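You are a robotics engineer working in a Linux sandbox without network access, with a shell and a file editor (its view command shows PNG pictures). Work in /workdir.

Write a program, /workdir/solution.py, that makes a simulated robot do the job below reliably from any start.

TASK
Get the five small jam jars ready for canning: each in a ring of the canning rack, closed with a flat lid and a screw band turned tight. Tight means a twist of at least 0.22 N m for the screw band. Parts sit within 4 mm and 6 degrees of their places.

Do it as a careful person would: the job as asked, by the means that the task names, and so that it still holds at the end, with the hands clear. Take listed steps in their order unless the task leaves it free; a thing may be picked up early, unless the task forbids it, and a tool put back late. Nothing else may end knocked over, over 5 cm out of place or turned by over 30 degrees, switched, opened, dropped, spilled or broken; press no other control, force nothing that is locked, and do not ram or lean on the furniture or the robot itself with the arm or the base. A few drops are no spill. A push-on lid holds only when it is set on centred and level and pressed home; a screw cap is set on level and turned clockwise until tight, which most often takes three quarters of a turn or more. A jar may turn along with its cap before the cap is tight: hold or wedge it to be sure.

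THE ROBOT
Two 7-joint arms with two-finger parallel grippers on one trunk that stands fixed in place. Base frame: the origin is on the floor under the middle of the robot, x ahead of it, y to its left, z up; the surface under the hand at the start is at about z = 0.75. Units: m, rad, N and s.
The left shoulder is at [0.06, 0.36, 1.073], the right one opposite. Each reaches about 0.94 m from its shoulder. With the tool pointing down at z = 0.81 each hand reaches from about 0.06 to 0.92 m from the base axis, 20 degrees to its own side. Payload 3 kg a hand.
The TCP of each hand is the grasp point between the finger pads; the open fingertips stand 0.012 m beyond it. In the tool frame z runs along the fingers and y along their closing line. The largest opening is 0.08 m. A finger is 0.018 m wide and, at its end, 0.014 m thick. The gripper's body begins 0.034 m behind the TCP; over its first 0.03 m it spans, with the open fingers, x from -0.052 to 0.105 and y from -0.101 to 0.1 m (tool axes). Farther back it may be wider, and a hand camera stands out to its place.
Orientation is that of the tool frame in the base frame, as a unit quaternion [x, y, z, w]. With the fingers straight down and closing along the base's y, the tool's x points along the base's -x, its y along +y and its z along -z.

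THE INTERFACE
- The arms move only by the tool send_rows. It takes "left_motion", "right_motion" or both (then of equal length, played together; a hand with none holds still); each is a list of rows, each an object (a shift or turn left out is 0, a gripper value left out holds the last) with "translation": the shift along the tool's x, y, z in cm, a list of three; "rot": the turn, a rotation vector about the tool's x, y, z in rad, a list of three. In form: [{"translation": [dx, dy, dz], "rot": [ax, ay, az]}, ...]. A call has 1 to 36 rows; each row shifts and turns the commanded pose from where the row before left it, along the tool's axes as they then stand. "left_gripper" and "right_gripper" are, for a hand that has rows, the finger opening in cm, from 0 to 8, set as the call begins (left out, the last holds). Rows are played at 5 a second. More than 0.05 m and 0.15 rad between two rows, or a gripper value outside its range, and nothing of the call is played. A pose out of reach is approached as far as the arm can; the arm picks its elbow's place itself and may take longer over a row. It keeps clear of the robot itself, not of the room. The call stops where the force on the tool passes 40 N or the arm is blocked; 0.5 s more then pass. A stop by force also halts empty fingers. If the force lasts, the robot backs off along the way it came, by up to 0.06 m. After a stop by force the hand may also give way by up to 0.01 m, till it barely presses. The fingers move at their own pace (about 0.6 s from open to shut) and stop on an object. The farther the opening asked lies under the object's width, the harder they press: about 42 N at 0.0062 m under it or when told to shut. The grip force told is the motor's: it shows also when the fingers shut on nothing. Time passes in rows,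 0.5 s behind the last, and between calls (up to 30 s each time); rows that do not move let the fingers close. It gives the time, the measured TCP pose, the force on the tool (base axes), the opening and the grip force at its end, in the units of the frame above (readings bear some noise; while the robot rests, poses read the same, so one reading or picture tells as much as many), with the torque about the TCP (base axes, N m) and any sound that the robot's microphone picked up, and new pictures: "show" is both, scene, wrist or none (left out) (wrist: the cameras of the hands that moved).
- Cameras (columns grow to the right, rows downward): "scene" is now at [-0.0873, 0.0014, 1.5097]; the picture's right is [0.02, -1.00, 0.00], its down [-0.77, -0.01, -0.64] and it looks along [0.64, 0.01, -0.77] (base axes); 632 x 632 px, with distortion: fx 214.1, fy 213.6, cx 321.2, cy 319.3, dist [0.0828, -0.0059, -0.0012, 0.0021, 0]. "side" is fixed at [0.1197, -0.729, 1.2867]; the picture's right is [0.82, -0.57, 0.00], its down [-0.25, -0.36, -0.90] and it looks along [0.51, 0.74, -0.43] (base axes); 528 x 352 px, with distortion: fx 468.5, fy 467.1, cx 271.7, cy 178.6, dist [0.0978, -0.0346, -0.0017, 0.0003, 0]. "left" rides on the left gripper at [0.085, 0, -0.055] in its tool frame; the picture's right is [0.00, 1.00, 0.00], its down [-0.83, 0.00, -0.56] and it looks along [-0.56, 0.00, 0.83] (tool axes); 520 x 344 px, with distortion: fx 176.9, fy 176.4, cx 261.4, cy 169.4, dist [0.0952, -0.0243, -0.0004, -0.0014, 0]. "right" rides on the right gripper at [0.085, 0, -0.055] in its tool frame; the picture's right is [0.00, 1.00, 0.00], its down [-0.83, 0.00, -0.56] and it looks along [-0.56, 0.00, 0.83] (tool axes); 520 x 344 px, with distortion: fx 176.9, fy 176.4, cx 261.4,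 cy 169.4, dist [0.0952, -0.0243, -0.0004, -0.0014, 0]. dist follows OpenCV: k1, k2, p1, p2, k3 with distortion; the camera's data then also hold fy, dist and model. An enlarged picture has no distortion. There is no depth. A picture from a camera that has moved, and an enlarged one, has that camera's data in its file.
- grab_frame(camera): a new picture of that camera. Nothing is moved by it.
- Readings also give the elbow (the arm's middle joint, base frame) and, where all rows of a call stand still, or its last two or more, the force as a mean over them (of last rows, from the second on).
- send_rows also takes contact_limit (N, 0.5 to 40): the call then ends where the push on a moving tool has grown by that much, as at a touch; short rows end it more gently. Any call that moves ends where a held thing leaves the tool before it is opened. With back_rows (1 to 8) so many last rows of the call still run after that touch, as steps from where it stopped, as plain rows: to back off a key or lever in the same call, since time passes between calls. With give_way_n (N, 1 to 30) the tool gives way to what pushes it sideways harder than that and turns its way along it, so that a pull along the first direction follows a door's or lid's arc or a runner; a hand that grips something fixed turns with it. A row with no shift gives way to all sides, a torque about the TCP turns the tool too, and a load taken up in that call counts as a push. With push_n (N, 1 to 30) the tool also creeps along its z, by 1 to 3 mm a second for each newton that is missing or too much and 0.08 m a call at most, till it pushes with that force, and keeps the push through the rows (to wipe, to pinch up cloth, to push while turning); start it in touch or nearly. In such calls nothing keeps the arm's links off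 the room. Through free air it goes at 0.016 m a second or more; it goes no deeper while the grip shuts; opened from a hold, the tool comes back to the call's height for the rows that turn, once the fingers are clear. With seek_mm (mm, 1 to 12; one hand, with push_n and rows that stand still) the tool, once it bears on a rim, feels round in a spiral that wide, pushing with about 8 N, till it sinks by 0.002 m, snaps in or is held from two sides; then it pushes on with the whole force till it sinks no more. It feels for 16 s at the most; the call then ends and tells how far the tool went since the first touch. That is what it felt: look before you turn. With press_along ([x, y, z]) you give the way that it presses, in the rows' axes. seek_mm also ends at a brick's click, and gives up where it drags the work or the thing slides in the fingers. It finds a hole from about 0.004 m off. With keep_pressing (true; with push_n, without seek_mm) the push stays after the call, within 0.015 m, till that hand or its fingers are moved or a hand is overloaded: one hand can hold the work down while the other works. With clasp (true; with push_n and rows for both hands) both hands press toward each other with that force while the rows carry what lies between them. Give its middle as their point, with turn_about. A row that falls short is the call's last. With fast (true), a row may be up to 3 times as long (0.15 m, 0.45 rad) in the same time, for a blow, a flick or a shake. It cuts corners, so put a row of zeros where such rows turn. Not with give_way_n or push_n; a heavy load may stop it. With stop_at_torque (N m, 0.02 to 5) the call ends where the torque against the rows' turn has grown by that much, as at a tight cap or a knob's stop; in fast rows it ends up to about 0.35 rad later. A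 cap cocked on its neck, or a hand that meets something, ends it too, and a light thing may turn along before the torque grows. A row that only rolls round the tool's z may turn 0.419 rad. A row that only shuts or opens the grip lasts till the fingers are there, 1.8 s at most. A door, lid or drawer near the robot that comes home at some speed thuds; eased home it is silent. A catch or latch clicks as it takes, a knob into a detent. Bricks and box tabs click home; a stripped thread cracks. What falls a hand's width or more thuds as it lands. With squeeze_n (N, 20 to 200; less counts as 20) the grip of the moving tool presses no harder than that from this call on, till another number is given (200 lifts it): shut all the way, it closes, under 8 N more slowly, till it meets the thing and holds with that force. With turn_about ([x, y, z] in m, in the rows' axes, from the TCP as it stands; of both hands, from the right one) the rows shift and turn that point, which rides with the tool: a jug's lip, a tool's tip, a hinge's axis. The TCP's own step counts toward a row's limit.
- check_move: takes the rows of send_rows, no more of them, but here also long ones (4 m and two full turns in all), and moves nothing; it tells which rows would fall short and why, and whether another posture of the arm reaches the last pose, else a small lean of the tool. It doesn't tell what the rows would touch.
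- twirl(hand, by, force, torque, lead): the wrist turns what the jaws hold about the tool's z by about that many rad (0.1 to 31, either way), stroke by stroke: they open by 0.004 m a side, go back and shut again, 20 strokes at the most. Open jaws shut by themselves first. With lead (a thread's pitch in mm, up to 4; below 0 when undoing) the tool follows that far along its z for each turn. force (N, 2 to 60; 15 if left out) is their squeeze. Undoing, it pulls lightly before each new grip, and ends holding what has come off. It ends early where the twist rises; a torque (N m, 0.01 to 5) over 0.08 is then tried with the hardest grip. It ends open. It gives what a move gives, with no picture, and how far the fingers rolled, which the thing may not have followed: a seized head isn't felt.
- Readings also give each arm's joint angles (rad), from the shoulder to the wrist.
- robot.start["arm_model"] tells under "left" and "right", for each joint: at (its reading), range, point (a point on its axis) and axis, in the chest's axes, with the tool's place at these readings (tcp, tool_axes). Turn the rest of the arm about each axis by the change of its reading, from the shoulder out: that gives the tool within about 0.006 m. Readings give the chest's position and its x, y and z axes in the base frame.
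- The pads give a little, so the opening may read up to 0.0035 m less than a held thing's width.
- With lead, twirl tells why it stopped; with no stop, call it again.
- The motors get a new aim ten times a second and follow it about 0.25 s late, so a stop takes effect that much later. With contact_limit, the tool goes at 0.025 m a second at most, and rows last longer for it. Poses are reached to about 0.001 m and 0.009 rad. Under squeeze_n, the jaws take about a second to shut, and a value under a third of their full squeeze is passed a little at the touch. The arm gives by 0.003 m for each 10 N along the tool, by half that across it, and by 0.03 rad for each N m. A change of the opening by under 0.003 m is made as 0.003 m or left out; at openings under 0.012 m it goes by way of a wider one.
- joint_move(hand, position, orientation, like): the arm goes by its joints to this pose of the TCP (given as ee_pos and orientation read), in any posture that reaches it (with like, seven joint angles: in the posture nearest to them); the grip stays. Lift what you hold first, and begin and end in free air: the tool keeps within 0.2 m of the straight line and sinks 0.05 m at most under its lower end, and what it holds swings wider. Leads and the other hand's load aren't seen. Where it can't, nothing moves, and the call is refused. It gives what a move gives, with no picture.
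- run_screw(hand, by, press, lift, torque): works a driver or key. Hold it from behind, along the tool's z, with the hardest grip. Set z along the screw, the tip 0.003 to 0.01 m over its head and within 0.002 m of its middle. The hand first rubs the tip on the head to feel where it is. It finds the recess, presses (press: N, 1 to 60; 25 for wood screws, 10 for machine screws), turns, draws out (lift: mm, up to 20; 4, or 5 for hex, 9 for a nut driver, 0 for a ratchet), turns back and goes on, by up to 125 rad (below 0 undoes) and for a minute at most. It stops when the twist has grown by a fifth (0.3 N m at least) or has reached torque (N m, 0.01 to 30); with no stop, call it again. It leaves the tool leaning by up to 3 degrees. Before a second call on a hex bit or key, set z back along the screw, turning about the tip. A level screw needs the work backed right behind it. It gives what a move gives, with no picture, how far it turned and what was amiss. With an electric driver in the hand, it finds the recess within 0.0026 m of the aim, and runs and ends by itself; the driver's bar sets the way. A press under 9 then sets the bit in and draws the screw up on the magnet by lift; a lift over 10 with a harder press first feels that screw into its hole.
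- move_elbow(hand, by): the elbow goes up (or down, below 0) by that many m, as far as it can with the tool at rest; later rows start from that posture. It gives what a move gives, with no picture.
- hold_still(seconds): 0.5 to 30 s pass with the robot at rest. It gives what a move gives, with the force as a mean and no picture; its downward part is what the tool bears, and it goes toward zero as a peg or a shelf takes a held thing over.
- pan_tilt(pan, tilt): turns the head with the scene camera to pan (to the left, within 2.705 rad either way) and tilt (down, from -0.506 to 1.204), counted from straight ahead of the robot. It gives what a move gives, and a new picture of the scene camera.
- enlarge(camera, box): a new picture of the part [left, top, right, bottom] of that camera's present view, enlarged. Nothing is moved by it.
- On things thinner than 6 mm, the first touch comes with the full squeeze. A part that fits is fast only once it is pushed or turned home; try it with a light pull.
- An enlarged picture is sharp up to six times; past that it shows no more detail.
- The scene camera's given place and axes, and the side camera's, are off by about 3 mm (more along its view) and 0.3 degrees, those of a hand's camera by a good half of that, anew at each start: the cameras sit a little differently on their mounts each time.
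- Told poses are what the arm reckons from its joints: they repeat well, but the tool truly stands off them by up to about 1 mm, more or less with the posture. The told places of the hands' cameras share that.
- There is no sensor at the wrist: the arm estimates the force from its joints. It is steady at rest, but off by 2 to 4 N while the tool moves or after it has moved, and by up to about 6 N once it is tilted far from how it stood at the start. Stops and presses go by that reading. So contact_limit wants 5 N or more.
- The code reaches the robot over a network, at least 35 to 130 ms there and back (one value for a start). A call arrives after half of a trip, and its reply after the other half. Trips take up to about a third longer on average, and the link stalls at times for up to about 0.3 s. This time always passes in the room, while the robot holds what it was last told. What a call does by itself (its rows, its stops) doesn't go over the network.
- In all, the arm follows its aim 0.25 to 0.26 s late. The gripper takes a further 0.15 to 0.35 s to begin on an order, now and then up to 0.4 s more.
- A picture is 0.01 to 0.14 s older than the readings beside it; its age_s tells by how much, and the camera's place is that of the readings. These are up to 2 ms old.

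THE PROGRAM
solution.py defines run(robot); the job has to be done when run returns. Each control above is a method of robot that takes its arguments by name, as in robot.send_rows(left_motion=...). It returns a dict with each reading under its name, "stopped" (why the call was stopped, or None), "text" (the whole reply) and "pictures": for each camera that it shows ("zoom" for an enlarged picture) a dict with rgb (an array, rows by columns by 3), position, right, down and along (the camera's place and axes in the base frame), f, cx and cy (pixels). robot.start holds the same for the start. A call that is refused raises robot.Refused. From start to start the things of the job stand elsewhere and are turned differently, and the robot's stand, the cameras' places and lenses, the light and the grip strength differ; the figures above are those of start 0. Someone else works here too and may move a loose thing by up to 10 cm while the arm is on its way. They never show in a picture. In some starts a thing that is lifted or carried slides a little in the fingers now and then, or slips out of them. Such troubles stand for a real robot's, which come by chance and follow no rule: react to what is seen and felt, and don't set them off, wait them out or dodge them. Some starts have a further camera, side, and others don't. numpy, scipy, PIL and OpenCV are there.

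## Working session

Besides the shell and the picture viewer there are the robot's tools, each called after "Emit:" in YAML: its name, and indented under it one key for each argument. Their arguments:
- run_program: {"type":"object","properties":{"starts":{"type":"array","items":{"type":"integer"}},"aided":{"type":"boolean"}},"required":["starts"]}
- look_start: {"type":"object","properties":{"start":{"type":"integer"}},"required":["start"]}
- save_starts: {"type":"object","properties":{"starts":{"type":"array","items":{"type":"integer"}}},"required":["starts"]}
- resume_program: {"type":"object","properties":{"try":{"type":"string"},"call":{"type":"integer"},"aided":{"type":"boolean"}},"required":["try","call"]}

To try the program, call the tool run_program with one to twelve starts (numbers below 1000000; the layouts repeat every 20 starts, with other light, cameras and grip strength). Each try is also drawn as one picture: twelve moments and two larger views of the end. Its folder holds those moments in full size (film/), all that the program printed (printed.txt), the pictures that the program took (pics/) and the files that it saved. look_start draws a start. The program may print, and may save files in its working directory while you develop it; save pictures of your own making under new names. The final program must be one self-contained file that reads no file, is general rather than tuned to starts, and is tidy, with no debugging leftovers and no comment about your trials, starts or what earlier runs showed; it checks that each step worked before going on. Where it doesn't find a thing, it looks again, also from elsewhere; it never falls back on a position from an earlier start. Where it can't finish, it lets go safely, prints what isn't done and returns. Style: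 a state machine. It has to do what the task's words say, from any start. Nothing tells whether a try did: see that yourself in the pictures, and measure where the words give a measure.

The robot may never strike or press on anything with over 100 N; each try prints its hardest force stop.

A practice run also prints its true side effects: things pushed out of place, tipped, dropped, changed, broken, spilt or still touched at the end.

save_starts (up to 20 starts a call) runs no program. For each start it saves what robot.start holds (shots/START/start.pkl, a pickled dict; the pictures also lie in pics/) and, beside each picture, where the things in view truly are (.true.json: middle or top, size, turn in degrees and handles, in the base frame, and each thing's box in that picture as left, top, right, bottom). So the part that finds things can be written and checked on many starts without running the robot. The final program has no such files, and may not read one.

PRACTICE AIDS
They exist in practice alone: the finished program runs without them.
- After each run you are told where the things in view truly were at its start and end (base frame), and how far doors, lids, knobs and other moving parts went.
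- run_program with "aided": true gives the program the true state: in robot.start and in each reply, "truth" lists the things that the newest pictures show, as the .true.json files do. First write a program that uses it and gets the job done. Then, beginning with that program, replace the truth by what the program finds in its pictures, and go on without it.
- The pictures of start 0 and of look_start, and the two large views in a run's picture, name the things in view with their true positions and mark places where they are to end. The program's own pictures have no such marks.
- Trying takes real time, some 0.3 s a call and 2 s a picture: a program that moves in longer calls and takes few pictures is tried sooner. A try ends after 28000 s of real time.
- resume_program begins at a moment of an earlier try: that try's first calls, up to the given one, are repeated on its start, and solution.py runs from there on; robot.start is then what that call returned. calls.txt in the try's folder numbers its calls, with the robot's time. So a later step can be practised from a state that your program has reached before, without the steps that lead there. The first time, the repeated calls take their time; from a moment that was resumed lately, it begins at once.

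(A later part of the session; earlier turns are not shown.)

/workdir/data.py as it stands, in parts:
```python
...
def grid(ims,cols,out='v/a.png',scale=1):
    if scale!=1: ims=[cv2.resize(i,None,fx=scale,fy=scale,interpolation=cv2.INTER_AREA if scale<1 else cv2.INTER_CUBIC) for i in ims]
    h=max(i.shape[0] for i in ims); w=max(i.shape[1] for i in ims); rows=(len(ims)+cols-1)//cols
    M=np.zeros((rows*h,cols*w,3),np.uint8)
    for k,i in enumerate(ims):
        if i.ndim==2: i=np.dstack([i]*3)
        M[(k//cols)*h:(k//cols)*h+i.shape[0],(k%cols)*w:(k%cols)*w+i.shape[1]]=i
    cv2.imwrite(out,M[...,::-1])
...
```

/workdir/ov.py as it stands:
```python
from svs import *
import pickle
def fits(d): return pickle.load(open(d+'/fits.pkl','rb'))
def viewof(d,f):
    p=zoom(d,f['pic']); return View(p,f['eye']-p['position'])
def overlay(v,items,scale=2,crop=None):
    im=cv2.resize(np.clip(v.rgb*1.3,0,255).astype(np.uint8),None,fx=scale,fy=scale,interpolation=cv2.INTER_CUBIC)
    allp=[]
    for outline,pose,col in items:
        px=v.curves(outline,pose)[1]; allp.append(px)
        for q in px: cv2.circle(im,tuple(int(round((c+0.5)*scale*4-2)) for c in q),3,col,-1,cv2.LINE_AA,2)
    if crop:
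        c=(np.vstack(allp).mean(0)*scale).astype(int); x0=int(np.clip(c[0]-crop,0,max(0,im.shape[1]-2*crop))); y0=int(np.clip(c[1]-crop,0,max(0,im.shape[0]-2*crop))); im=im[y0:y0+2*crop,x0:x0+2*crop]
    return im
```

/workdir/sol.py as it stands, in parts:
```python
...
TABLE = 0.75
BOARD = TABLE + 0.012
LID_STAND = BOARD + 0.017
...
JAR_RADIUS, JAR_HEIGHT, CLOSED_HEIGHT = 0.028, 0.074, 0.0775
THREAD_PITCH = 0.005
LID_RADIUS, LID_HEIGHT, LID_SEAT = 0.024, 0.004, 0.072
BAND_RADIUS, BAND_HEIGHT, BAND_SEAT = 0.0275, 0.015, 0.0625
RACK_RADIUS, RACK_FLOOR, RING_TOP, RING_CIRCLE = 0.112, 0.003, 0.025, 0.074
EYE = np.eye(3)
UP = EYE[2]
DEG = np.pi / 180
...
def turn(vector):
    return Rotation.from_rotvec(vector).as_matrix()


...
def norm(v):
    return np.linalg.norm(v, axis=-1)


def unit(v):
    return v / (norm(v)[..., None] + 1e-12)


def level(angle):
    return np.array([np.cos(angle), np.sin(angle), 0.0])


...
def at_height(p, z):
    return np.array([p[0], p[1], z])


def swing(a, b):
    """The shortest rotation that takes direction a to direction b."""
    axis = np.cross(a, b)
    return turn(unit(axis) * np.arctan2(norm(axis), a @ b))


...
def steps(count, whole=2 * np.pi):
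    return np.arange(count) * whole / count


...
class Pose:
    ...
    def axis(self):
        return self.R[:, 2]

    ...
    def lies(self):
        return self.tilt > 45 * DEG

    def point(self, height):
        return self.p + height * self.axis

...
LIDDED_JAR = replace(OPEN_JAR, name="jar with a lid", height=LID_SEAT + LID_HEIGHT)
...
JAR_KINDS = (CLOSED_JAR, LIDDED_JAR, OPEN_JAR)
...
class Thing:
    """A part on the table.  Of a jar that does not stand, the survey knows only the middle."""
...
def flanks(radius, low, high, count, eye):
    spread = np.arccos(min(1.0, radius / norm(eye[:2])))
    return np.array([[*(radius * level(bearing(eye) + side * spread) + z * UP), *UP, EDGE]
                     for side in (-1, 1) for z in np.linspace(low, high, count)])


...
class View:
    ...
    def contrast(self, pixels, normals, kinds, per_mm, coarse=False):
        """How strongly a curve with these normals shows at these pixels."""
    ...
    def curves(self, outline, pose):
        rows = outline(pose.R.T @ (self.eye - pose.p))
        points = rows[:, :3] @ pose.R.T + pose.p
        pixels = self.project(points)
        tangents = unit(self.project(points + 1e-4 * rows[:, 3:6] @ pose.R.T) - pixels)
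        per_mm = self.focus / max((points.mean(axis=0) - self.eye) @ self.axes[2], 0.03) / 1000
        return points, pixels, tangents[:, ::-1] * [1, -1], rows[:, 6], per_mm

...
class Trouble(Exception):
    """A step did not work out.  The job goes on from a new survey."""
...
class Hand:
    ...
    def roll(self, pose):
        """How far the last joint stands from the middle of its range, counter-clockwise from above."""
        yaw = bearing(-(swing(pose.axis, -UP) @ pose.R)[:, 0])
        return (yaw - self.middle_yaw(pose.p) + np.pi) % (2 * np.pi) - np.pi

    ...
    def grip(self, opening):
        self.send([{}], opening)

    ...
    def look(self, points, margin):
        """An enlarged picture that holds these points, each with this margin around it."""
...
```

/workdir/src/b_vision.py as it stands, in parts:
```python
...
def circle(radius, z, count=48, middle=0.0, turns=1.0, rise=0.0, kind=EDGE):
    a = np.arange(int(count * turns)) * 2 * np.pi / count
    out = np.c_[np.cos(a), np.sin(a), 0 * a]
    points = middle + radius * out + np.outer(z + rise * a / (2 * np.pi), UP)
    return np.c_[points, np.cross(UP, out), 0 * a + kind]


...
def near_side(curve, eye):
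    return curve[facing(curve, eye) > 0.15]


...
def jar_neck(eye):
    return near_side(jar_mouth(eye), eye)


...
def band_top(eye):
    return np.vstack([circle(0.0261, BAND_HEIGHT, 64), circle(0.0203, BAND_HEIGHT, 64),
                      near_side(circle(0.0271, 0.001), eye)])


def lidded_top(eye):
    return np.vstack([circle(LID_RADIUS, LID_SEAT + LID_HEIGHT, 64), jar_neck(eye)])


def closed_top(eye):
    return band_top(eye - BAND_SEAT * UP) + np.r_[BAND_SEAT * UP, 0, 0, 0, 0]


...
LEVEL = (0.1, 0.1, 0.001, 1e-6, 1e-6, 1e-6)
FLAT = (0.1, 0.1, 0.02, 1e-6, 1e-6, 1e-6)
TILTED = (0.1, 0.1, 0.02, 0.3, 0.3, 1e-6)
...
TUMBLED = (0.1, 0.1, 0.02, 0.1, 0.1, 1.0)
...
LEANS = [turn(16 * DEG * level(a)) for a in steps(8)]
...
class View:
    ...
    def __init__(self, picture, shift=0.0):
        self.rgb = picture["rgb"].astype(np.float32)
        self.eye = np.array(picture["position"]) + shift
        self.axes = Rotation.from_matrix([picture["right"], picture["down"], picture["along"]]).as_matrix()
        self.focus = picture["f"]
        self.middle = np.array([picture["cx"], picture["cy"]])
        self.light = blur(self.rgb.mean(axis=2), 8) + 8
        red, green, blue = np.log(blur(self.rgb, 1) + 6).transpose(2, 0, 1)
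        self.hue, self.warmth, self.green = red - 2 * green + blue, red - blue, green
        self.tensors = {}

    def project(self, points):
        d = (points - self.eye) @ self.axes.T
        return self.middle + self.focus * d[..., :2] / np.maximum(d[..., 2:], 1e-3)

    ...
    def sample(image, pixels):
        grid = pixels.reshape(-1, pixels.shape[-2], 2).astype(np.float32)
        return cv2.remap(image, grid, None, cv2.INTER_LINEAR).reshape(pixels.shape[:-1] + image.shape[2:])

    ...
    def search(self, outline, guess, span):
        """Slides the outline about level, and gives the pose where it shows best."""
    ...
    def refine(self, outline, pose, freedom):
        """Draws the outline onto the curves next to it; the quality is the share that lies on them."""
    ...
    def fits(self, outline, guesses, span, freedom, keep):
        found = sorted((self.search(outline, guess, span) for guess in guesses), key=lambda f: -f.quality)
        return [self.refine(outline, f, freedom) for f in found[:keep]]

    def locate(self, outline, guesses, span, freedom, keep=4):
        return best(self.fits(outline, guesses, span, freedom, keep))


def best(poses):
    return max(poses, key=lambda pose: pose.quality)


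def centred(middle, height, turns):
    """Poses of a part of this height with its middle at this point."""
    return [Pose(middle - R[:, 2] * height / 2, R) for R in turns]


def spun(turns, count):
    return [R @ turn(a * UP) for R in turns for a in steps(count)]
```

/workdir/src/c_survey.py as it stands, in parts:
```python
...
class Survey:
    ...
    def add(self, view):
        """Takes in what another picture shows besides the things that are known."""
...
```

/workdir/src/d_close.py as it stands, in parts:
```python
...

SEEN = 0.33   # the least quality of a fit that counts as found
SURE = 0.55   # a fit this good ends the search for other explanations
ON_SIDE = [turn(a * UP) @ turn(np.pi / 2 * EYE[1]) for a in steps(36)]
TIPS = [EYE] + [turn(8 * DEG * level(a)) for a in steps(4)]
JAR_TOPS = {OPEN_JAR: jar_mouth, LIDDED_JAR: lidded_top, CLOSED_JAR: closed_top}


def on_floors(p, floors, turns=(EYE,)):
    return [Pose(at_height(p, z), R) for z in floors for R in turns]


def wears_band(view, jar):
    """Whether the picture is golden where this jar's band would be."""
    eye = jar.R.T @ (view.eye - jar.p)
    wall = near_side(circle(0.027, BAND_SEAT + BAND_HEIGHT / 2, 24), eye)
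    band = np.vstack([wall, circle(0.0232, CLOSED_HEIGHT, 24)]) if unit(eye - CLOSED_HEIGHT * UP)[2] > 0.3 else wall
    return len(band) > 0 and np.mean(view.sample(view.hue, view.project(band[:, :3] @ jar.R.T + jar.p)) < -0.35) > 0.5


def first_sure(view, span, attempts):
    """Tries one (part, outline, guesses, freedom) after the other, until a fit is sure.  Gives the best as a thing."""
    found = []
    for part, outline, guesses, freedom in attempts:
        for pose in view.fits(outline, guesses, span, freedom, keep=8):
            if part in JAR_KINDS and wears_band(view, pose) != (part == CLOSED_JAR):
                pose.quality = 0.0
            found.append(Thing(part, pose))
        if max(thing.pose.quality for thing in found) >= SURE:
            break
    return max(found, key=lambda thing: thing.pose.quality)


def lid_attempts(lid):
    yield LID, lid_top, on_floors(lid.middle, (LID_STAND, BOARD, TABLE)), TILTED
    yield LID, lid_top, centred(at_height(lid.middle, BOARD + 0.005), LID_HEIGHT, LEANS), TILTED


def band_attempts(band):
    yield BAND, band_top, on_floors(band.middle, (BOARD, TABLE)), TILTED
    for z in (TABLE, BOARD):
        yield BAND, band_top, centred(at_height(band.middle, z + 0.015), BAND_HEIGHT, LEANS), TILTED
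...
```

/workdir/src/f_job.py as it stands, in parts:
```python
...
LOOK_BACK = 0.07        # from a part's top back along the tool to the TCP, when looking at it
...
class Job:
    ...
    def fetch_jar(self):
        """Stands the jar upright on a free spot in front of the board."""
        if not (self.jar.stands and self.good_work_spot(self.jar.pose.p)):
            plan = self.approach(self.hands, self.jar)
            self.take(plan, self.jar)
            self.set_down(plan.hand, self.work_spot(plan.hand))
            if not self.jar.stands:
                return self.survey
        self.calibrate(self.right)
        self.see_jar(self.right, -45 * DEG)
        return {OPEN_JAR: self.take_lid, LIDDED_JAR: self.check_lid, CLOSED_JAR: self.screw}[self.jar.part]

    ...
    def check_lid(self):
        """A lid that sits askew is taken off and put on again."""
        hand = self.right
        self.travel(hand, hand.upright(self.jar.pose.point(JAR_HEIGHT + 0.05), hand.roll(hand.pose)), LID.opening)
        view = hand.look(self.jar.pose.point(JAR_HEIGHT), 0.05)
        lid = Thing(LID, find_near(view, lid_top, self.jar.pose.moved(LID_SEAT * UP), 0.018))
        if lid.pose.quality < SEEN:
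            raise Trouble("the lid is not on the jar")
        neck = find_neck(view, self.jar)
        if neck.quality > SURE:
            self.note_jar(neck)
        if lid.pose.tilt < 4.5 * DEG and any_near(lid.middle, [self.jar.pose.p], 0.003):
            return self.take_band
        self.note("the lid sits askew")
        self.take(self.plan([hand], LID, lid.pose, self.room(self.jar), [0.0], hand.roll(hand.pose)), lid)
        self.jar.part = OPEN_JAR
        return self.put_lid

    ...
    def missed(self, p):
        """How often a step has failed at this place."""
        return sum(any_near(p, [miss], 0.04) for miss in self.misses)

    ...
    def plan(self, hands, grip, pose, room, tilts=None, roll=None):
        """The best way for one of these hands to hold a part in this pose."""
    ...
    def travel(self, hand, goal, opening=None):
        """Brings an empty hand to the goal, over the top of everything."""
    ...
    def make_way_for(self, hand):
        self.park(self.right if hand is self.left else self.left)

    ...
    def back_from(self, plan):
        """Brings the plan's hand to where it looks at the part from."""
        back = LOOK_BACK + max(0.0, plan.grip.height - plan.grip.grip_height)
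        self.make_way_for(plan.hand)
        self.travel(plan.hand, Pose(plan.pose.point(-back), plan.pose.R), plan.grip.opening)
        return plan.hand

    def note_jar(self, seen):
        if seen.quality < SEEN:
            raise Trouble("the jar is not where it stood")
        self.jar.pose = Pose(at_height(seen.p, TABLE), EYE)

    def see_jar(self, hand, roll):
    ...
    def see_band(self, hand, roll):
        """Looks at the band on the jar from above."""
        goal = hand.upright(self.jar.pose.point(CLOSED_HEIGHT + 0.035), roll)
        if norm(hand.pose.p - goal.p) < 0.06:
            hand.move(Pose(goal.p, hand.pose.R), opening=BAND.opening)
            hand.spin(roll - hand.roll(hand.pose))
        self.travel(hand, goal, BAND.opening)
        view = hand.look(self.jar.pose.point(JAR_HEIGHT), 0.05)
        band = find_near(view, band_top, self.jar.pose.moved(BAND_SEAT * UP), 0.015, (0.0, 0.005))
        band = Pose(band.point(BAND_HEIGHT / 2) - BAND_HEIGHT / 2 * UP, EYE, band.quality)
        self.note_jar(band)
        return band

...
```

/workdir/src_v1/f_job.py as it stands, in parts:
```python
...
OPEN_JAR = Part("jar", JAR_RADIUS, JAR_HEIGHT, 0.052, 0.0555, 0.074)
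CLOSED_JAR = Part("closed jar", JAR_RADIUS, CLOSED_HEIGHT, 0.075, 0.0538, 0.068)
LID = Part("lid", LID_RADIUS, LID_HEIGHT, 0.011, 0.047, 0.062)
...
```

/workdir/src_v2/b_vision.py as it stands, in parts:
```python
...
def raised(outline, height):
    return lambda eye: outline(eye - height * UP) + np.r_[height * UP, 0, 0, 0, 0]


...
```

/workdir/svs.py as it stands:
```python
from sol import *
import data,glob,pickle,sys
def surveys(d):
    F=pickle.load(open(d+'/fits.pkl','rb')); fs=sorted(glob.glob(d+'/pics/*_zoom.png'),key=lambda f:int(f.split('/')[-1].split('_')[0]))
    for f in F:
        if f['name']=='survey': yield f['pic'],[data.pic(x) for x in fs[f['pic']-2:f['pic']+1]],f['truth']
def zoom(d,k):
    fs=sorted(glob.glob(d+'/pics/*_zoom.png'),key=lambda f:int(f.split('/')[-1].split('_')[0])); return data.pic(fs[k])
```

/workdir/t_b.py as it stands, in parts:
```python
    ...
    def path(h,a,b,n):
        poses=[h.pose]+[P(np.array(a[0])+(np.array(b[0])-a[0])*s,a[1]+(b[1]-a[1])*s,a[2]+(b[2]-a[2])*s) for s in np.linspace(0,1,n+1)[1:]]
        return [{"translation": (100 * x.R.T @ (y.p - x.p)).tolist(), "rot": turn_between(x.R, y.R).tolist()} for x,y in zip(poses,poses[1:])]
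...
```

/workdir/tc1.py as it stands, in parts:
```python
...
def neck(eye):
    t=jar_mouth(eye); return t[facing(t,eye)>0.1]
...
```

View /workdir/v/a.png

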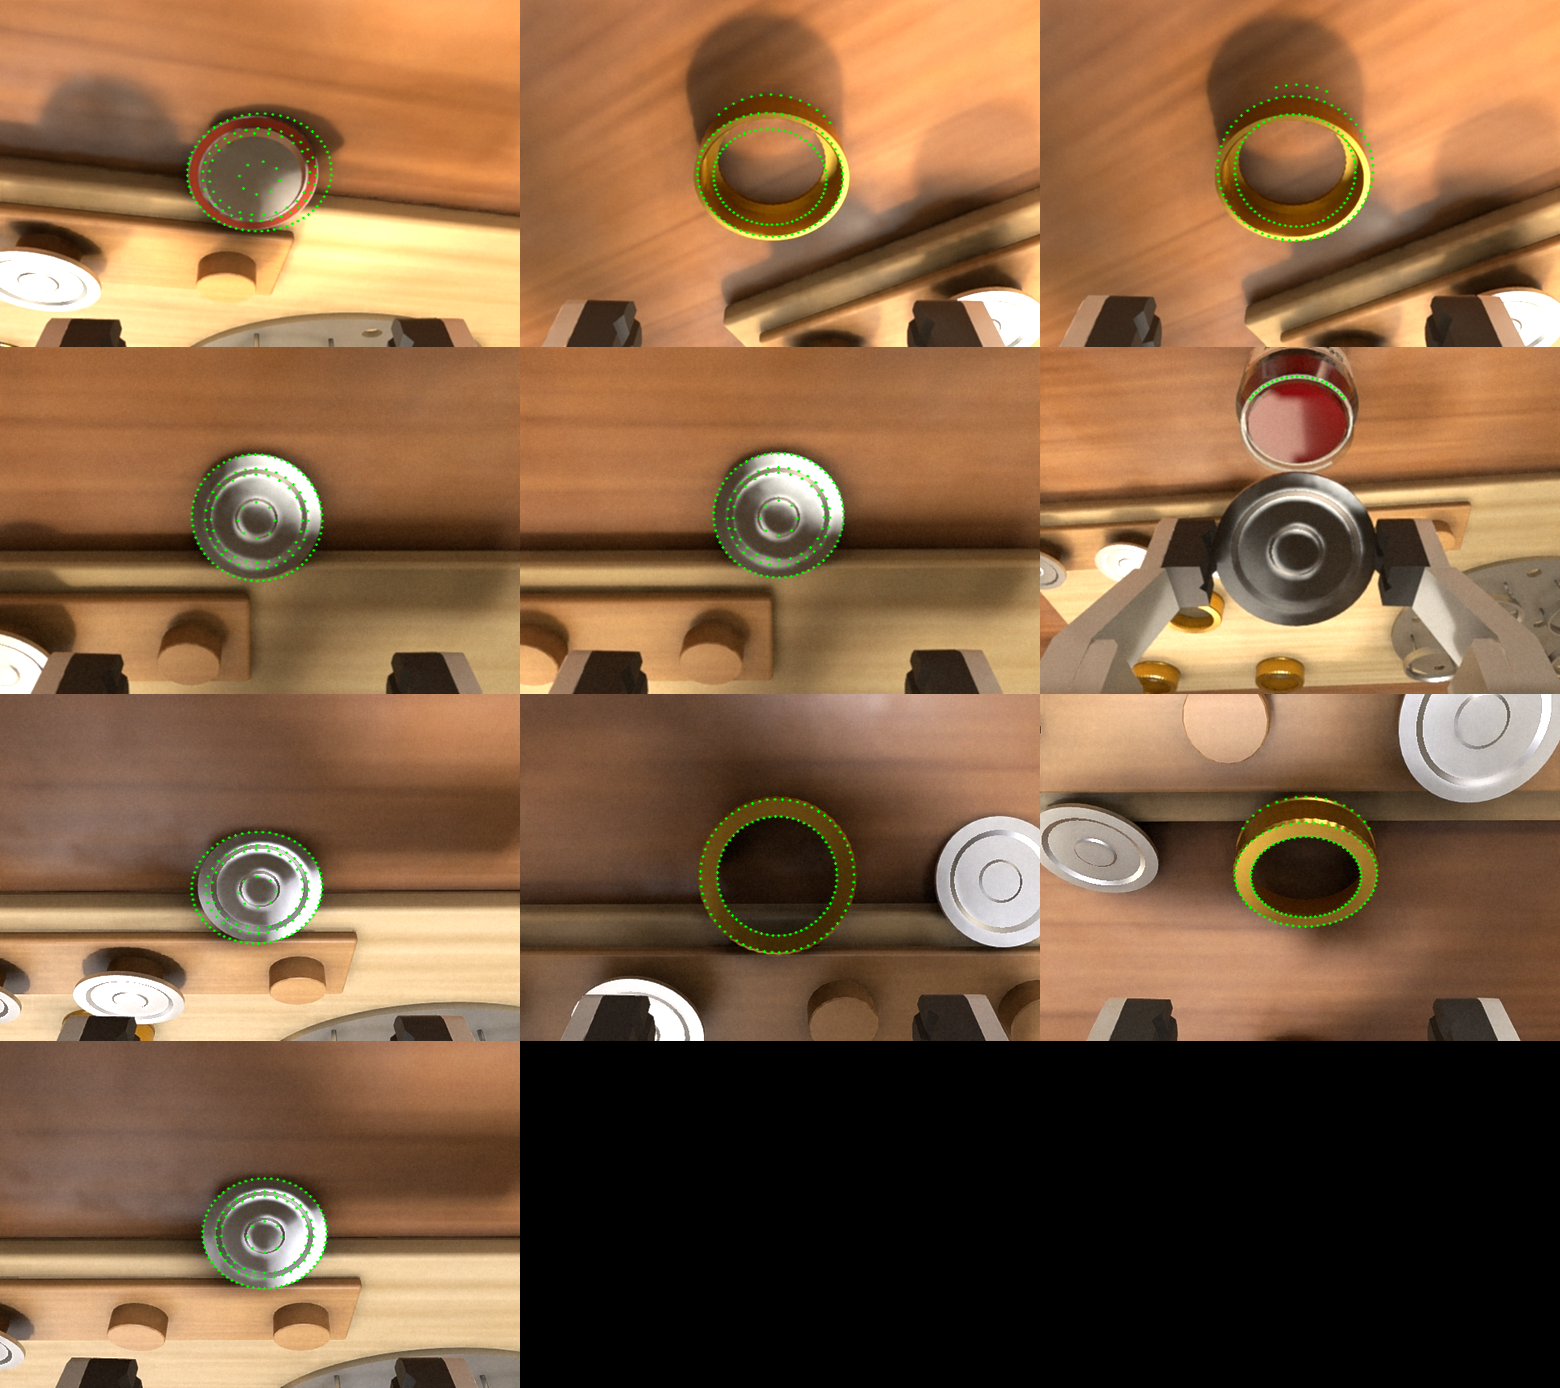

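```bash
cd /workdir && python3 - <<'E'
def sub(p,*pairs):
    s=open(p).read()
    for a,b in zip(pairs[::2],pairs[1::2]):
        assert s.count(a)==1,(p,a,s.count(a)); s=s.replace(a,b)
    open(p,'w').write(s)
sub('src/b_vision.py',
"self.hue, self.warmth, self.green = red - 2 * green + blue, red - blue, green",
"self.hue, self.warmth, self.redness, self.green = red - 2 * green + blue, red - blue, red - green, green",
'''def lidded_top(eye):
    return np.vstack([circle(LID_RADIUS, LID_SEAT + LID_HEIGHT, 64), jar_neck(eye)])


''','')
s=open('src/d_close.py').read()
head=s[:s.index('SEEN = ')]
open('src/d_close.py','w').write(head+'''SEEN = 0.33   # the least quality of a fit that counts as found
SURE = 0.48   # a fit this good ends the search for other explanations
ON_SIDE = [turn(a * UP) @ turn(np.pi / 2 * EYE[1]) for a in steps(36)]
TIPS = [EYE] + [turn(8 * DEG * level(a)) for a in steps(4)]


def on_floors(p, floors, turns=(EYE,)):
    return [Pose(at_height(p, z), R) for z in floors for R in turns]


def stood_up(pose, height):
    """The upright pose that has the same point at this height."""
    return Pose(pose.point(height) - height * UP, EYE, pose.quality)


def kind_shown(view, jar):
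    """The kind of jar, from the gold of a band or the red of jam at this one's top."""
    def colours(image, *curves):
        return view.sample(image, view.project(np.vstack(curves)[:, :3] @ jar.R.T + jar.p))

    eye = jar.R.T @ (view.eye - jar.p)
    band = [near_side(circle(0.027, BAND_SEAT + BAND_HEIGHT / 2, 24), eye)]
    if unit(eye - CLOSED_HEIGHT * UP)[2] > 0.3 or len(band[0]) == 0:
        band.append(circle(0.0232, CLOSED_HEIGHT, 24))
    if np.mean(colours(view.hue, *band) < -0.35) > 0.5:
        return CLOSED_JAR
    mouth = colours(view.redness, *(circle(radius, JAR_HEIGHT, 16) for radius in (0.005, 0.01, 0.014)))
    return OPEN_JAR if jar.lies or np.percentile(mouth, 85) > 0.38 else LIDDED_JAR


def first_sure(view, span, attempts):
    """Tries one (part, outline, guesses, freedom) after the other, until a fit is sure.  Gives the best as a thing."""
    found = []
    for part, outline, guesses, freedom in attempts:
        for pose in view.fits(outline, guesses, span, freedom, keep=8):
            if part in JAR_KINDS and kind_shown(view, pose) != part:
                pose.quality = 0.0
            found.append(Thing(part, pose))
        if max(thing.pose.quality for thing in found) >= SURE:
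            break
    return max(found, key=lambda thing: thing.pose.quality)


def flat_attempts(thing, floors):
    part, outline = thing.part, lid_top if thing.part == LID else band_top
    yield part, outline, on_floors(thing.middle, floors), TILTED
    for z in floors:
        yield part, outline, centred(at_height(thing.middle, z + part.height / 2 + 0.007), part.height, LEANS), TILTED


def standing_attempts(jar, floor, freedom):
    attempts = [(OPEN_JAR, jar_mouth, on_floors(jar.middle, (floor, floor + 0.012), spun([EYE], 6)), freedom),
                (LIDDED_JAR, jar_neck, on_floors(jar.middle, (floor, floor + 0.012), spun([EYE], 12)), LEVEL),
                (CLOSED_JAR, closed_top, on_floors(jar.middle, (floor, floor + 0.006, floor + 0.012)), freedom)]
    return sorted(attempts, key=lambda attempt: attempt[0] != jar.part)


def jar_attempts(jar):
    kinds = [(OPEN_JAR, jar_mouth, jar_side, 4), (CLOSED_JAR, closed_top, closed_side, 1)]
    for floor in (TABLE, BOARD + RING_TOP):
        yield from standing_attempts(jar, floor, TILTED)
        for part, top, side, spins in kinds:
            yield part, top, centred(at_height(jar.middle, floor + 0.043), JAR_HEIGHT, spun(LEANS, spins)), TILTED
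            yield part, side, centred(at_height(jar.middle, floor + JAR_RADIUS), JAR_HEIGHT, spun(ON_SIDE, spins)), TUMBLED


def find(view, thing):
    """The thing as it shows near its known place, however it lies."""
    if thing.part in JAR_KINDS:
        return first_sure(view, 0.033, jar_attempts(thing))
    return first_sure(view, 0.033, flat_attempts(thing, (LID_STAND, BOARD, TABLE) if thing.part == LID else (BOARD, TABLE)))


def on_its_floor(thing):
    """An upright thing's pose, with the height of what it stands on where that is plain."""
    p = stood_up(thing.pose, thing.part.height).p
    over = 0.009 if thing.part == CLOSED_JAR else 0.003
    return Pose(next((at_height(p, z) for z in (LID_STAND, BOARD, TABLE) if -0.003 < p[2] - z < over), p), EYE)


def with_thread_start(view, jar):
    """The fit with the thread's ends in their places, which makes its height exact."""
    screwed = (Pose(jar.point(THREAD_PITCH * a / (2 * np.pi)), jar.R @ turn(a * UP)) for a in steps(18) - np.pi)
    return best(view.refine(jar_mouth, pose, FLAT) for pose in screwed)


def find_standing_jar(view, jar):
    seen = first_sure(view, 0.025, standing_attempts(jar, TABLE, FLAT))
    if seen.pose.quality < SEEN:
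        seen = first_sure(view, 0.025, standing_attempts(jar, TABLE, TILTED))
    elif seen.part == OPEN_JAR:
        seen.pose = with_thread_start(view, seen.pose)
    return Thing(seen.part, stood_up(seen.pose, seen.part.height))


def find_neck(view, jar):
    return view.locate(jar_neck, [Pose(jar.pose.p, R) for R in spun([EYE], 12)], 0.012, LEVEL)


def find_near(view, outline, guess, span=0.008, rises=(0.0,)):
    """A part that is about where it is expected, but may have shifted or tipped."""
    return view.locate(outline, [Pose(guess.p + z * UP, R @ guess.R) for z in rises for R in TIPS], span, TILTED)


def stands_in_ring(view, place):
    jar = find_near(view, closed_top, Pose(place, EYE), 0.012, (0.0, RING_TOP - RACK_FLOOR))
    off = jar.point(CLOSED_HEIGHT) - place - CLOSED_HEIGHT * UP
    return (jar.quality > 0.2 and kind_shown(view, jar) == CLOSED_JAR and jar.tilt < 8 * DEG
            and abs(off[2]) < 0.013 and norm(off[:2]) < 0.016)
''')
sub('src/f_job.py',
"        self.see_jar(self.right, -45 * DEG)\n",
"        self.see_jar(self.right, (-45, 45, -125)[self.missed(self.jar.middle) % 3] * DEG)\n",
"""        if neck.quality > SURE:""","""        if neck.quality > 0.55:""",
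'''        """Brings the plan's hand to where it looks at the part from."""
        back = LOOK_BACK + max(0.0, plan.grip.height - plan.grip.grip_height)
        self.make_way_for(plan.hand)
        self.travel(plan.hand, Pose(plan.pose.point(-back), plan.pose.R), plan.grip.opening)
''','''        """Brings the plan's hand to where it looks at the part from; not straight above it, where it shows only glare."""
        back = LOOK_BACK + max(0.0, plan.grip.height - plan.grip.grip_height)
        aside = 50 * DEG * np.sign(plan.hand.roll(plan.pose)) if 12 * DEG < plan.tilt < 45 * DEG else 0.0
        self.make_way_for(plan.hand)
        self.travel(plan.hand, Pose(plan.pose.point(-back), plan.pose.R @ turn(aside * UP)), plan.grip.opening)
''',
'''        if seen.quality < SEEN:
            raise Trouble("the jar is not where it stood")''','''        if seen.quality < SEEN:
            self.misses.append(self.jar.middle)
            raise Trouble("the jar is not where it stood")''',
'''        view = hand.look(self.jar.pose.point(JAR_HEIGHT), 0.05)
        jar = find_standing_jar(view, self.jar)
        if wears_band(view, jar) != (self.jar.part == CLOSED_JAR):
            jar.quality = 0.0
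        self.note_jar(jar)
        return jar
''','''        jar = find_standing_jar(hand.look(self.jar.pose.point(JAR_HEIGHT), 0.05), self.jar)
        self.note_jar(jar.pose)
        self.jar.part = jar.part
        return jar.pose
''',
'''        band = Pose(band.point(BAND_HEIGHT / 2) - BAND_HEIGHT / 2 * UP, EYE, band.quality)
''','''        band = stood_up(band, BAND_HEIGHT / 2)
''')
E
./build.sh dev.py; cat > tj2.py <<'E'
# regression of find() / find_standing_jar() / kind_shown on recorded close views
from ov import *
import glob,time,multiprocessing as mp
cv2.setNumThreads(1)
def one(a):
    d,f=a; T=f['truth']; P=Pose(*f['res'])
    jars=[t for t in T if 'jar' in t['name']]
    j=min(jars,key=lambda t:norm((np.array(t['centre'])-P.p)[:2])); c=np.array(j['centre'])
    if norm((c-P.point(0.037))[:2])>0.04: return
    near=lambda n:any(n in t['name'] and norm(np.array(t['centre'])-c)<0.048 for t in T)
    kind=CLOSED_JAR if near('band') else LIDDED_JAR if near('lid') else OPEN_JAR
    v=viewof(d,f); t0=time.time()
    th=Thing(OPEN_JAR,Pose(c-0.037*UP+[0.006,-0.005,0],EYE))
    out=[]
    for fn in (find,find_standing_jar)[:2 if j['tilt']<3 and c[2]<0.79 else 1]:
        s=fn(v,th); e=s.pose.point(0.037)-c if s.pose.tilt>5*DEG else stood_up(s.pose,0.075).point(0.037)-c
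        out.append((fn.__name__,d[5:],f['pic'],kind.name,s.part.name,round(s.pose.quality,2),(e*1000).round(1),round(s.pose.tilt/DEG),j['tilt'],round(time.time()-t0,1)))
    return out
if __name__=='__main__':
    A=[]
    for d in sorted(sum((glob.glob('runs/'+p) for p in sys.argv[1:]),[])):
        try: F=fits(d)
        except: continue
        done=set(); L=open(d+'/printed.txt').read().split('\n'); st=None; ok=set()
        for l in L:
            if l.startswith('=='): st=l.split()[1]
            if l.startswith('  fit pic') and st in('fetch_jar',): ok.add(int(l.split()[1][3:]))
        for f in F:
            if f['name'] in ('jar_mouth','lidded_top','closed_top','jar_neck') and f['pic'] not in done and f['pic'] in ok and f['truth']:
                done.add(f['pic']); A.append((d,f))
    R=[r for o in mp.Pool().map(one,A,1) if o for r in o]
    for r in R:
        if r[3]!=r[4] or r[5]<0.36 or norm(r[6][:2])>6 or abs(r[6][2])>8 or abs(r[7]-r[8])>6: print(*r)
    print(len(R),'mean time',np.mean([r[-1] for r in R]))
E
nproc; timeout 550 python3 tj2.py '01[3457]_*'
```

```text
2
find 013_start60 23 closed jar jar with a lid 0.8 [-19.8   5.   -3.9] 0 0 0.7
find 013_start60 24 closed jar jar with a lid 0.41 [ 23.5  -6.6 -16. ] 0 0 14.7
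find 013_start60 59 closed jar open jar 0.25 [ 10.   14.8 -29.6] 93 57 14.1
find 013_start60 63 closed jar closed jar 0.43 [ 1.   1.8 -8.9] 89 90 14.4
find 013_start60 64 closed jar open jar 0.32 [-17.9 -27.   -3.6] 22 90 14.6
find 013_start60 65 closed jar open jar 0.43 [  7.7   2.  -10.4] 90 90 14.7
find 013_start60 66 closed jar open jar 0.34 [20.  22.3  1.3] 21 90 13.0
find 013_start65 37 closed jar open jar 0.29 [  2.3 -13.1  13.6] 91 70 12.8
find 013_start65 41 closed jar open jar 0.26 [ -8.  -13.1 -11.9] 18 51 13.3
find 013_start65 59 closed jar open jar 0.31 [ -5.9  -2.9 -30.2] 93 57 14.4
find 014_start72 116 closed jar open jar 0.33 [ 7.5 18.4 -6.3] 11 54 14.8
find 014_start72 117 closed jar open jar 0.28 [-8.3  3.7 18.1] 11 54 15.0
find 017_start81 71 closed jar jar with a lid 0.7 [11.1  7.2 -0.1] 0 0 0.5
find_standing_jar 017_start81 71 closed jar jar with a lid 0.7 [11.1  7.2 -0.1] 0 0 1.0
find 017_start81 76 closed jar jar with a lid 0.64 [10.7  7.1 -0.2] 0 0 0.8
find_standing_jar 017_start81 76 closed jar jar with a lid 0.63 [10.7  7.1 -0.2] 0 0 1.3
find 017_start81 81 closed jar jar with a lid 0.63 [10.8  7.2 -0.1] 0 0 0.7
find_standing_jar 017_start81 81 closed jar jar with a lid 0.63 [10.8  7.2 -0.1] 0 0 1.1
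find 017_start81 86 closed jar jar with a lid 0.69 [10.6  6.9 -0.2] 0 0 0.5
find_standing_jar 017_start81 86 closed jar jar with a lid 0.69 [10.8  7.  -0.2] 0 0 0.9
find 017_start81 91 closed jar jar with a lid 0.67 [10.7  7.1 -0.3] 0 0 0.7
find_standing_jar 017_start81 91 closed jar jar with a lid 0.67 [10.7  7.1 -0.3] 0 0 1.2
find 017_start81 96 closed jar jar with a lid 0.69 [10.6  7.1 -0.2] 0 0 0.6
find_standing_jar 017_start81 96 closed jar jar with a lid 0.69 [10.6  7.1 -0.2] 0 0 1.1
find 017_start81 101 closed jar jar with a lid 0.66 [10.4  6.9 -0.1] 0 0 0.6
find_standing_jar 017_start81 101 closed jar jar with a lid 0.66 [10.4  6.9 -0.1] 0 0 1.0
find 017_start81 111 closed jar jar with a lid 0.6 [11.4  6.7 -0.2] 0 0 0.7
find_standing_jar 017_start81 111 closed jar jar with a lid 0.6 [11.4  6.7 -0.2] 0 0 1.1
find 017_start82 95 closed jar closed jar 0.48 [-1.4 -1.   8.6] 1 0 16.3
find 017_start82 100 closed jar jar with a lid 0.56 [10.   7.9  0.1] 0 0 0.6
find_standing_jar 017_start82 100 closed jar jar with a lid 0.56 [10.   7.9  0.1] 0 0 1.0
find 017_start82 105 closed jar jar with a lid 0.55 [9.7 9.5 0.1] 0 0 0.6
find_standing_jar 017_start82 105 closed jar jar with a lid 0.55 [9.7 9.5 0.1] 0 0 1.0
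find 017_start82 110 closed jar jar with a lid 0.6 [10.2  9.6  0.1] 0 0 0.6
find_standing_jar 017_start82 110 closed jar jar with a lid 0.59 [10.2  9.6  0.1] 0 0 1.0
find 017_start82 115 closed jar jar with a lid 0.59 [10.3  9.5  0.2] 0 0 0.7
find_standing_jar 017_start82 115 closed jar jar with a lid 0.59 [10.3  9.5  0.2] 0 0 1.1
find 017_start82 120 closed jar jar with a lid 0.62 [10.3  9.6  0. ] 0 0 0.7
find_standing_jar 017_start82 120 closed jar jar with a lid 0.62 [10.3  9.6  0. ] 0 0 1.1
find 017_start82 125 closed jar jar with a lid 0.53 [9.6 9.2 0.1] 0 0 0.6
find_standing_jar 017_start82 125 closed jar jar with a lid 0.53 [9.6 9.2 0.1] 0 0 1.0
find 017_start82 130 closed jar closed jar 0.46 [-0.8 -0.9  8.3] 1 0 15.9
find 017_start88 44 closed jar open jar 0.23 [ 3.5  4.5 -3.2] 87 90 14.6
find 017_start88 101 jar with a lid jar with a lid 0.74 [-2.3 -3.5 11.8] 0 0 0.4
find_standing_jar 017_start88 101 jar with a lid jar with a lid 0.74 [-2.3 -3.5 11.8] 0 0 0.6
find 017_start88 111 closed jar jar with a lid 0.5 [-8.5 -9.1 -0.1] 0 0 0.3
find_standing_jar 017_start88 111 closed jar jar with a lid 0.52 [-8.5 -9.1 -0.1] 0 0 0.5
find 017_start88 117 closed jar jar with a lid 0.49 [ 3.7  8.2 -0. ] 0 0 0.3
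find_standing_jar 017_start88 117 closed jar jar with a lid 0.49 [ 3.7  8.2 -0. ] 0 0 0.6
find 017_start88 118 closed jar closed jar 0.39 [-0.8  1.1  8.4] 0 0 11.9
find_standing_jar 017_start88 118 closed jar jar with a lid 0.47 [-11.3  -7.4  -0.1] 0 0 12.4
find 017_start88 130 closed jar jar with a lid 0.46 [-10.2  -6.9  -0.1] 0 0 12.6
find 017_start91 5 open jar open jar 0.73 [ 6.1  1.3 -4.2] 0 0 0.3
find_standing_jar 017_start91 5 open jar open jar 0.7 [ 6.   1.4 -3.8] 0 0 0.6
find 017_start91 66 closed jar jar with a lid 0.56 [ 9.2  7.7 -0.3] 0 0 0.5
find_standing_jar 017_start91 66 closed jar jar with a lid 0.56 [ 9.2  7.7 -0.3] 0 0 0.8
310 mean time 2.021612903225807/workdir/sol.py:299: RuntimeWarning: Mean of empty slice.
  per_mm = self.focus / max((points.mean(axis=0) - self.eye) @ self.axes[2], 0.03) / 1000
numpy/_core/_methods.py:136: RuntimeWarning: invalid value encountered in divide
  ret = um.true_divide(
/workdir/sol.py:327: RuntimeWarning: Mean of empty slice.
  pivot = points.mean(axis=0)
/workdir/sol.py:333: RuntimeWarning: Mean of empty slice.
  pose = Pose(pivot + Q @ (pose.p - pivot) + step[:3], Q @ pose.R, weight.mean())
numpy/_core/_methods.py:144: RuntimeWarning: invalid value encountered in scalar divide
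  ret = ret.dtype.type(ret / rcount)
/workdir/sol.py:308: RuntimeWarning: Mean of empty slice.
  scores = (c / (c + 3 * FAINT)).mean(axis=1)
/workdir/sol.py:299: RuntimeWarning: Mean of empty slice.
  per_mm = self.focus / max((points.mean(axis=0) - self.eye) @ self.axes[2], 0.03) / 1000
numpy/_core/_methods.py:136: RuntimeWarning: invalid value encountered in divide
  ret = um.true_divide(
/workdir/sol.py:308: RuntimeWarning: Mean of empty slice.
  scores = (c / (c + 3 * FAINT)).mean(axis=1)
/workdir/sol.py:327: RuntimeWarning: Mean of empty slice.
  pivot = points.mean(axis=0)
/workdir/sol.py:333: RuntimeWarning: Mean of empty slice.
  pose = Pose(pivot + Q @ (pose.p - pivot) + step[:3], Q @ pose.R, weight.mean())
numpy/_core/_methods.py:144: RuntimeWarning: invalid value encountered in scalar divide
  ret = ret.dtype.type(ret / rcount)
```

```bash
cd /workdir && cat > ed.py <<'E'
def sub(p,*pairs):
    s=open(p).read()
    for a,b in zip(pairs[::2],pairs[1::2]):
        assert s.count(a)==1,(p,a,s.count(a)); s=s.replace(a,b)
    open(p,'w').write(s)
E
python3 - <<'E'
from ed import sub
sub('src/b_vision.py','''def closed_top(eye):
    return band_top(eye - BAND_SEAT * UP) + np.r_[BAND_SEAT * UP, 0, 0, 0, 0]
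''','''def raised(outline, height, eye):
    return outline(eye - height * UP) + np.r_[height * UP, 0, 0, 0, 0]


def lidded_top(eye):
    return raised(lid_top, LID_SEAT, eye)


def closed_top(eye):
    return raised(band_top, BAND_SEAT, eye)
''')
sub('src/d_close.py',"(LIDDED_JAR, jar_neck, on_floors(jar.middle, (floor, floor + 0.012), spun([EYE], 12)), LEVEL),","(LIDDED_JAR, lidded_top, on_floors(jar.middle, (floor, floor + 0.012), TIPS), TILTED),")
E
./build.sh dev.py; cat > /tmp/a.py <<'E'
import sys; sys.path.insert(0,'/workdir')
from ov import *
ims=[]
for d,k in [('013_start60',63),('013_start60',64),('013_start60',65),('013_start60',66),('017_start88',44),('017_start88',49)]:
    d='runs/'+d; F=[f for f in fits(d) if f['pic']==k]
    if not F or 'eye' not in F[0]: continue
    f=F[0]; v=viewof(d,f); c=min((np.array(t['centre']) for t in f['truth'] if 'jar' in t['name'] and t['tilt']>45),key=lambda c:norm(c-f['guess'][0]))
    b=min((np.array(t['centre']) for t in f['truth'] if 'band' in t['name']),key=lambda b:norm(b-c))
    ax=unit(b-c); P=Pose(c-0.037*ax,swing(UP,ax)); r=v.refine(closed_side,P,TUMBLED); print(k,r.quality,(r.point(0.037)-c)*1000,kind_shown(v,r).name,v.search(closed_side,P,0.003).quality, unit(P.R.T@(v.eye-P.point(0.0775)))[2])
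    ims.append(overlay(v,[(closed_side,P,(0,255,0))],1))
data.grid(ims,3)
E
python3 /tmp/a.py
```

```text
63 0.42100204222658694 [ 0.67278494  0.54336573 -1.99190063] closed jar 0.45917607097652924 0.14458130330728436
64 0.48204962693692643 [-0.70310909 -0.30604397 -0.28203359] closed jar 0.6636754265643118 -0.8939519308084175
65 0.470952934808523 [-0.19389106  0.02402159 -0.20725295] closed jar 0.5682765544209772 -0.2092987533225197
66 0.48679932386902375 [ 1.54630169  0.39475194 -0.30841435] closed jar 0.6355062325069457 0.7241825385982154
44 0.4309851417127561 [-0.23456165  0.30712794 -0.17633222] closed jar 0.4702177839958667 0.21836416113156698
49 0.35821083195647513 [-2.00009128  0.13651156  2.34933286] closed jar 0.4828558792601224 -0.18814713197800487
```

View /workdir/v/a.png

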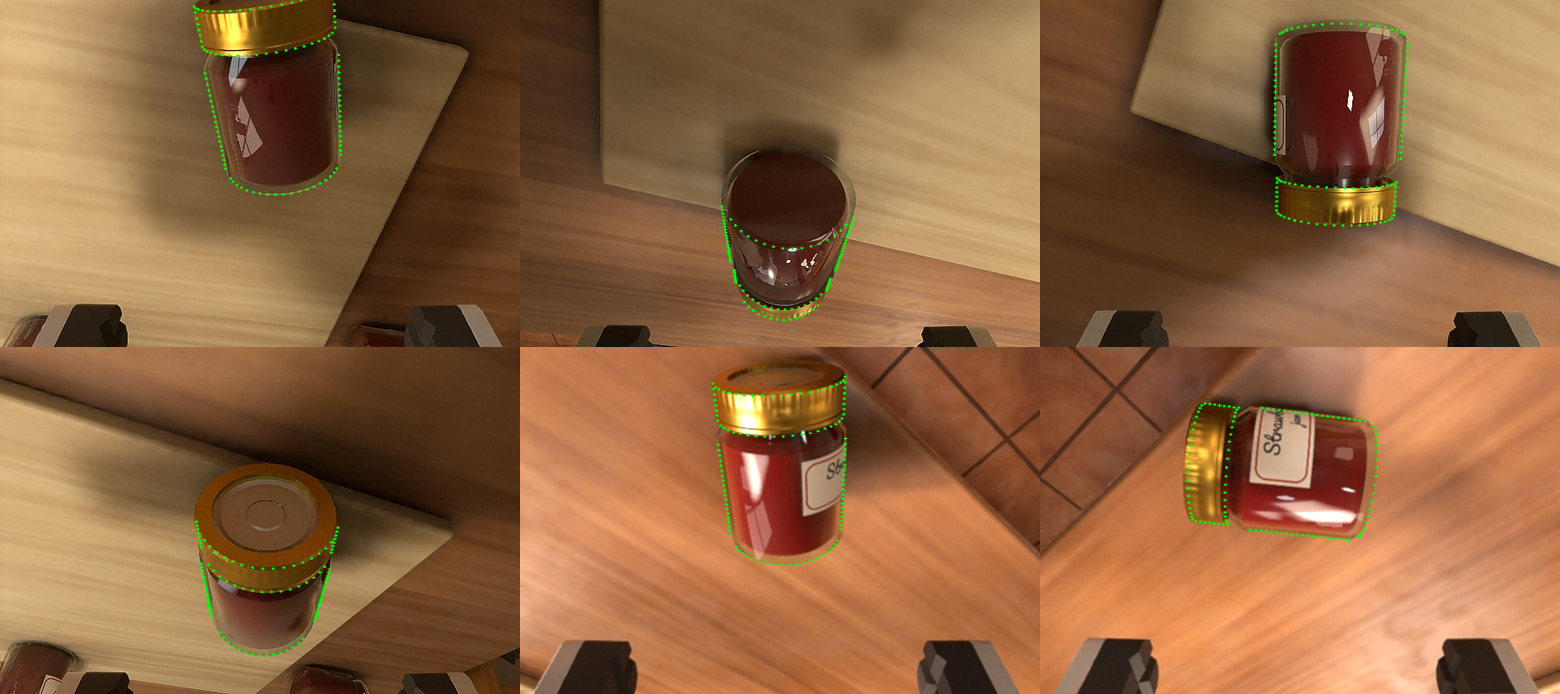

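```bash
cd /workdir && cat > /tmp/a.py <<'E'
import sys; sys.path.insert(0,'/workdir')
from ov import *
import time
C=[]
for d,k in [('013_start60',63),('013_start60',64),('013_start60',65),('013_start60',66),('017_start88',44),('017_start88',49)]:
    d='runs/'+d; f=[f for f in fits(d) if f['pic']==k][0]; v=viewof(d,f); c=min((np.array(t['centre']) for t in f['truth'] if 'jar' in t['name'] and t['tilt']>45),key=lambda c:norm(c-f['guess'][0]))
    b=min((np.array(t['centre']) for t in f['truth'] if 'band' in t['name']),key=lambda b:norm(b-c))
    ax=unit(b-c); P=Pose(c-0.037*ax,swing(UP,ax)); C.append((k,v,P,c))
    out=[]
    for r in np.arange(0.023,0.0295,0.0005):
        pts,px,n,kinds,pm=v.curves(lambda eye:flanks(r,0.008,0.05,20,eye),P); out.append(v.contrast(px,n,kinds,pm).mean())
    o2=[]
    for z in np.arange(0,0.007,0.001):
        pts,px,n,kinds,pm=v.curves(lambda eye:circle(0.025,z),P); o2.append(v.contrast(px,n,kinds,pm).mean())
    print(k,(np.array(out)*100).round(0),(np.array(o2)*100).round(0))
def cs(eye):
    rims = [near_side(circle(0.0268, z), eye) for z in (BAND_SEAT, CLOSED_HEIGHT)]
    top=[closed_top(eye)[:128]] if unit(eye-CLOSED_HEIGHT*UP)[2]>0.1 else []
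    return np.vstack([flanks(0.025, 0.008, 0.054, 20, eye), near_side(circle(0.025,0.004),eye), flanks(0.0268, BAND_SEAT, CLOSED_HEIGHT, 8, eye)] + rims+top)
for o in (closed_side,cs):
  for k,v,P,c in C:
    t0=time.time()
    G=centred(at_height(c+[0.01,-0.008,0],(TABLE if c[2]<0.783 else BOARD)+JAR_RADIUS),JAR_HEIGHT,ON_SIDE)
    r=v.locate(o,G,0.033,TUMBLED,8); print(o.__name__,k,round(r.quality,2),((r.point(0.037)-c)*1000).round(1),round(np.degrees(np.arccos(r.axis@P.axis))),round(time.time()-t0,1))
E
python3 /tmp/a.py
```

```text
63 [ 5.  5.  5.  6.  6.  5.  8.  9. 11. 10. 14.  9.  1.] [4. 4. 2. 1. 2. 6. 5.]
64 [ 5.  4.  3.  3.  5.  7.  7.  9.  7. 15. 20. 10.  1.] [10. 11.  5.  5.  6. 10. 11.]
65 [17. 16. 10. 13. 11.  6.  9.  8.  7. 11. 20. 16.  4.] [3. 1. 2. 0. 5. 2. 2.]
66 [ 5.  7.  6.  6.  6.  8.  9.  6.  6. 17. 22. 11.  1.] [2. 3. 3. 4. 5. 5. 4.]
44 [2. 2. 3. 4. 4. 6. 6. 4. 5. 6. 7. 8. 5.] [2. 1. 2. 1. 2. 6. 7.]
49 [ 3.  3.  4.  4.  4.  4.  4.  3.  4.  6.  8. 13. 10.] [1. 2. 2. 1. 1. 2. 6.]
closed_side 63 0.39 [ 0.5  0.5 -1.7] 1 1.2
closed_side 64 0.46 [-0.5 -0.3 -0.2] 1 1.1
closed_side 65 0.43 [0.7 0.5 0.6] 2 1.1
closed_side 66 0.5 [10.5  3.3 -0. ] 179 1.1
closed_side 44 0.27 [ 0.5  1.6 -2.2] 4 1.0
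closed_side 49 0.4 [-1.7 -0.3  1.2] 1 1.0
cs 63 0.25 [7.2 0.5 2.5] 178 1.5
cs 64 0.42 [2.4 1.5 1.5] 3 1.6
cs 65 0.32 [ 1.2 -1.5  2.2] 3 1.0
cs 66 0.39 [4.7 1.1 2.9] 178 1.6
cs 44 0.23 [-8.1 -7.6  1. ] 177 1.5
cs 49 0.3 [-4.5  1.  -0.3] 2 1.6
```

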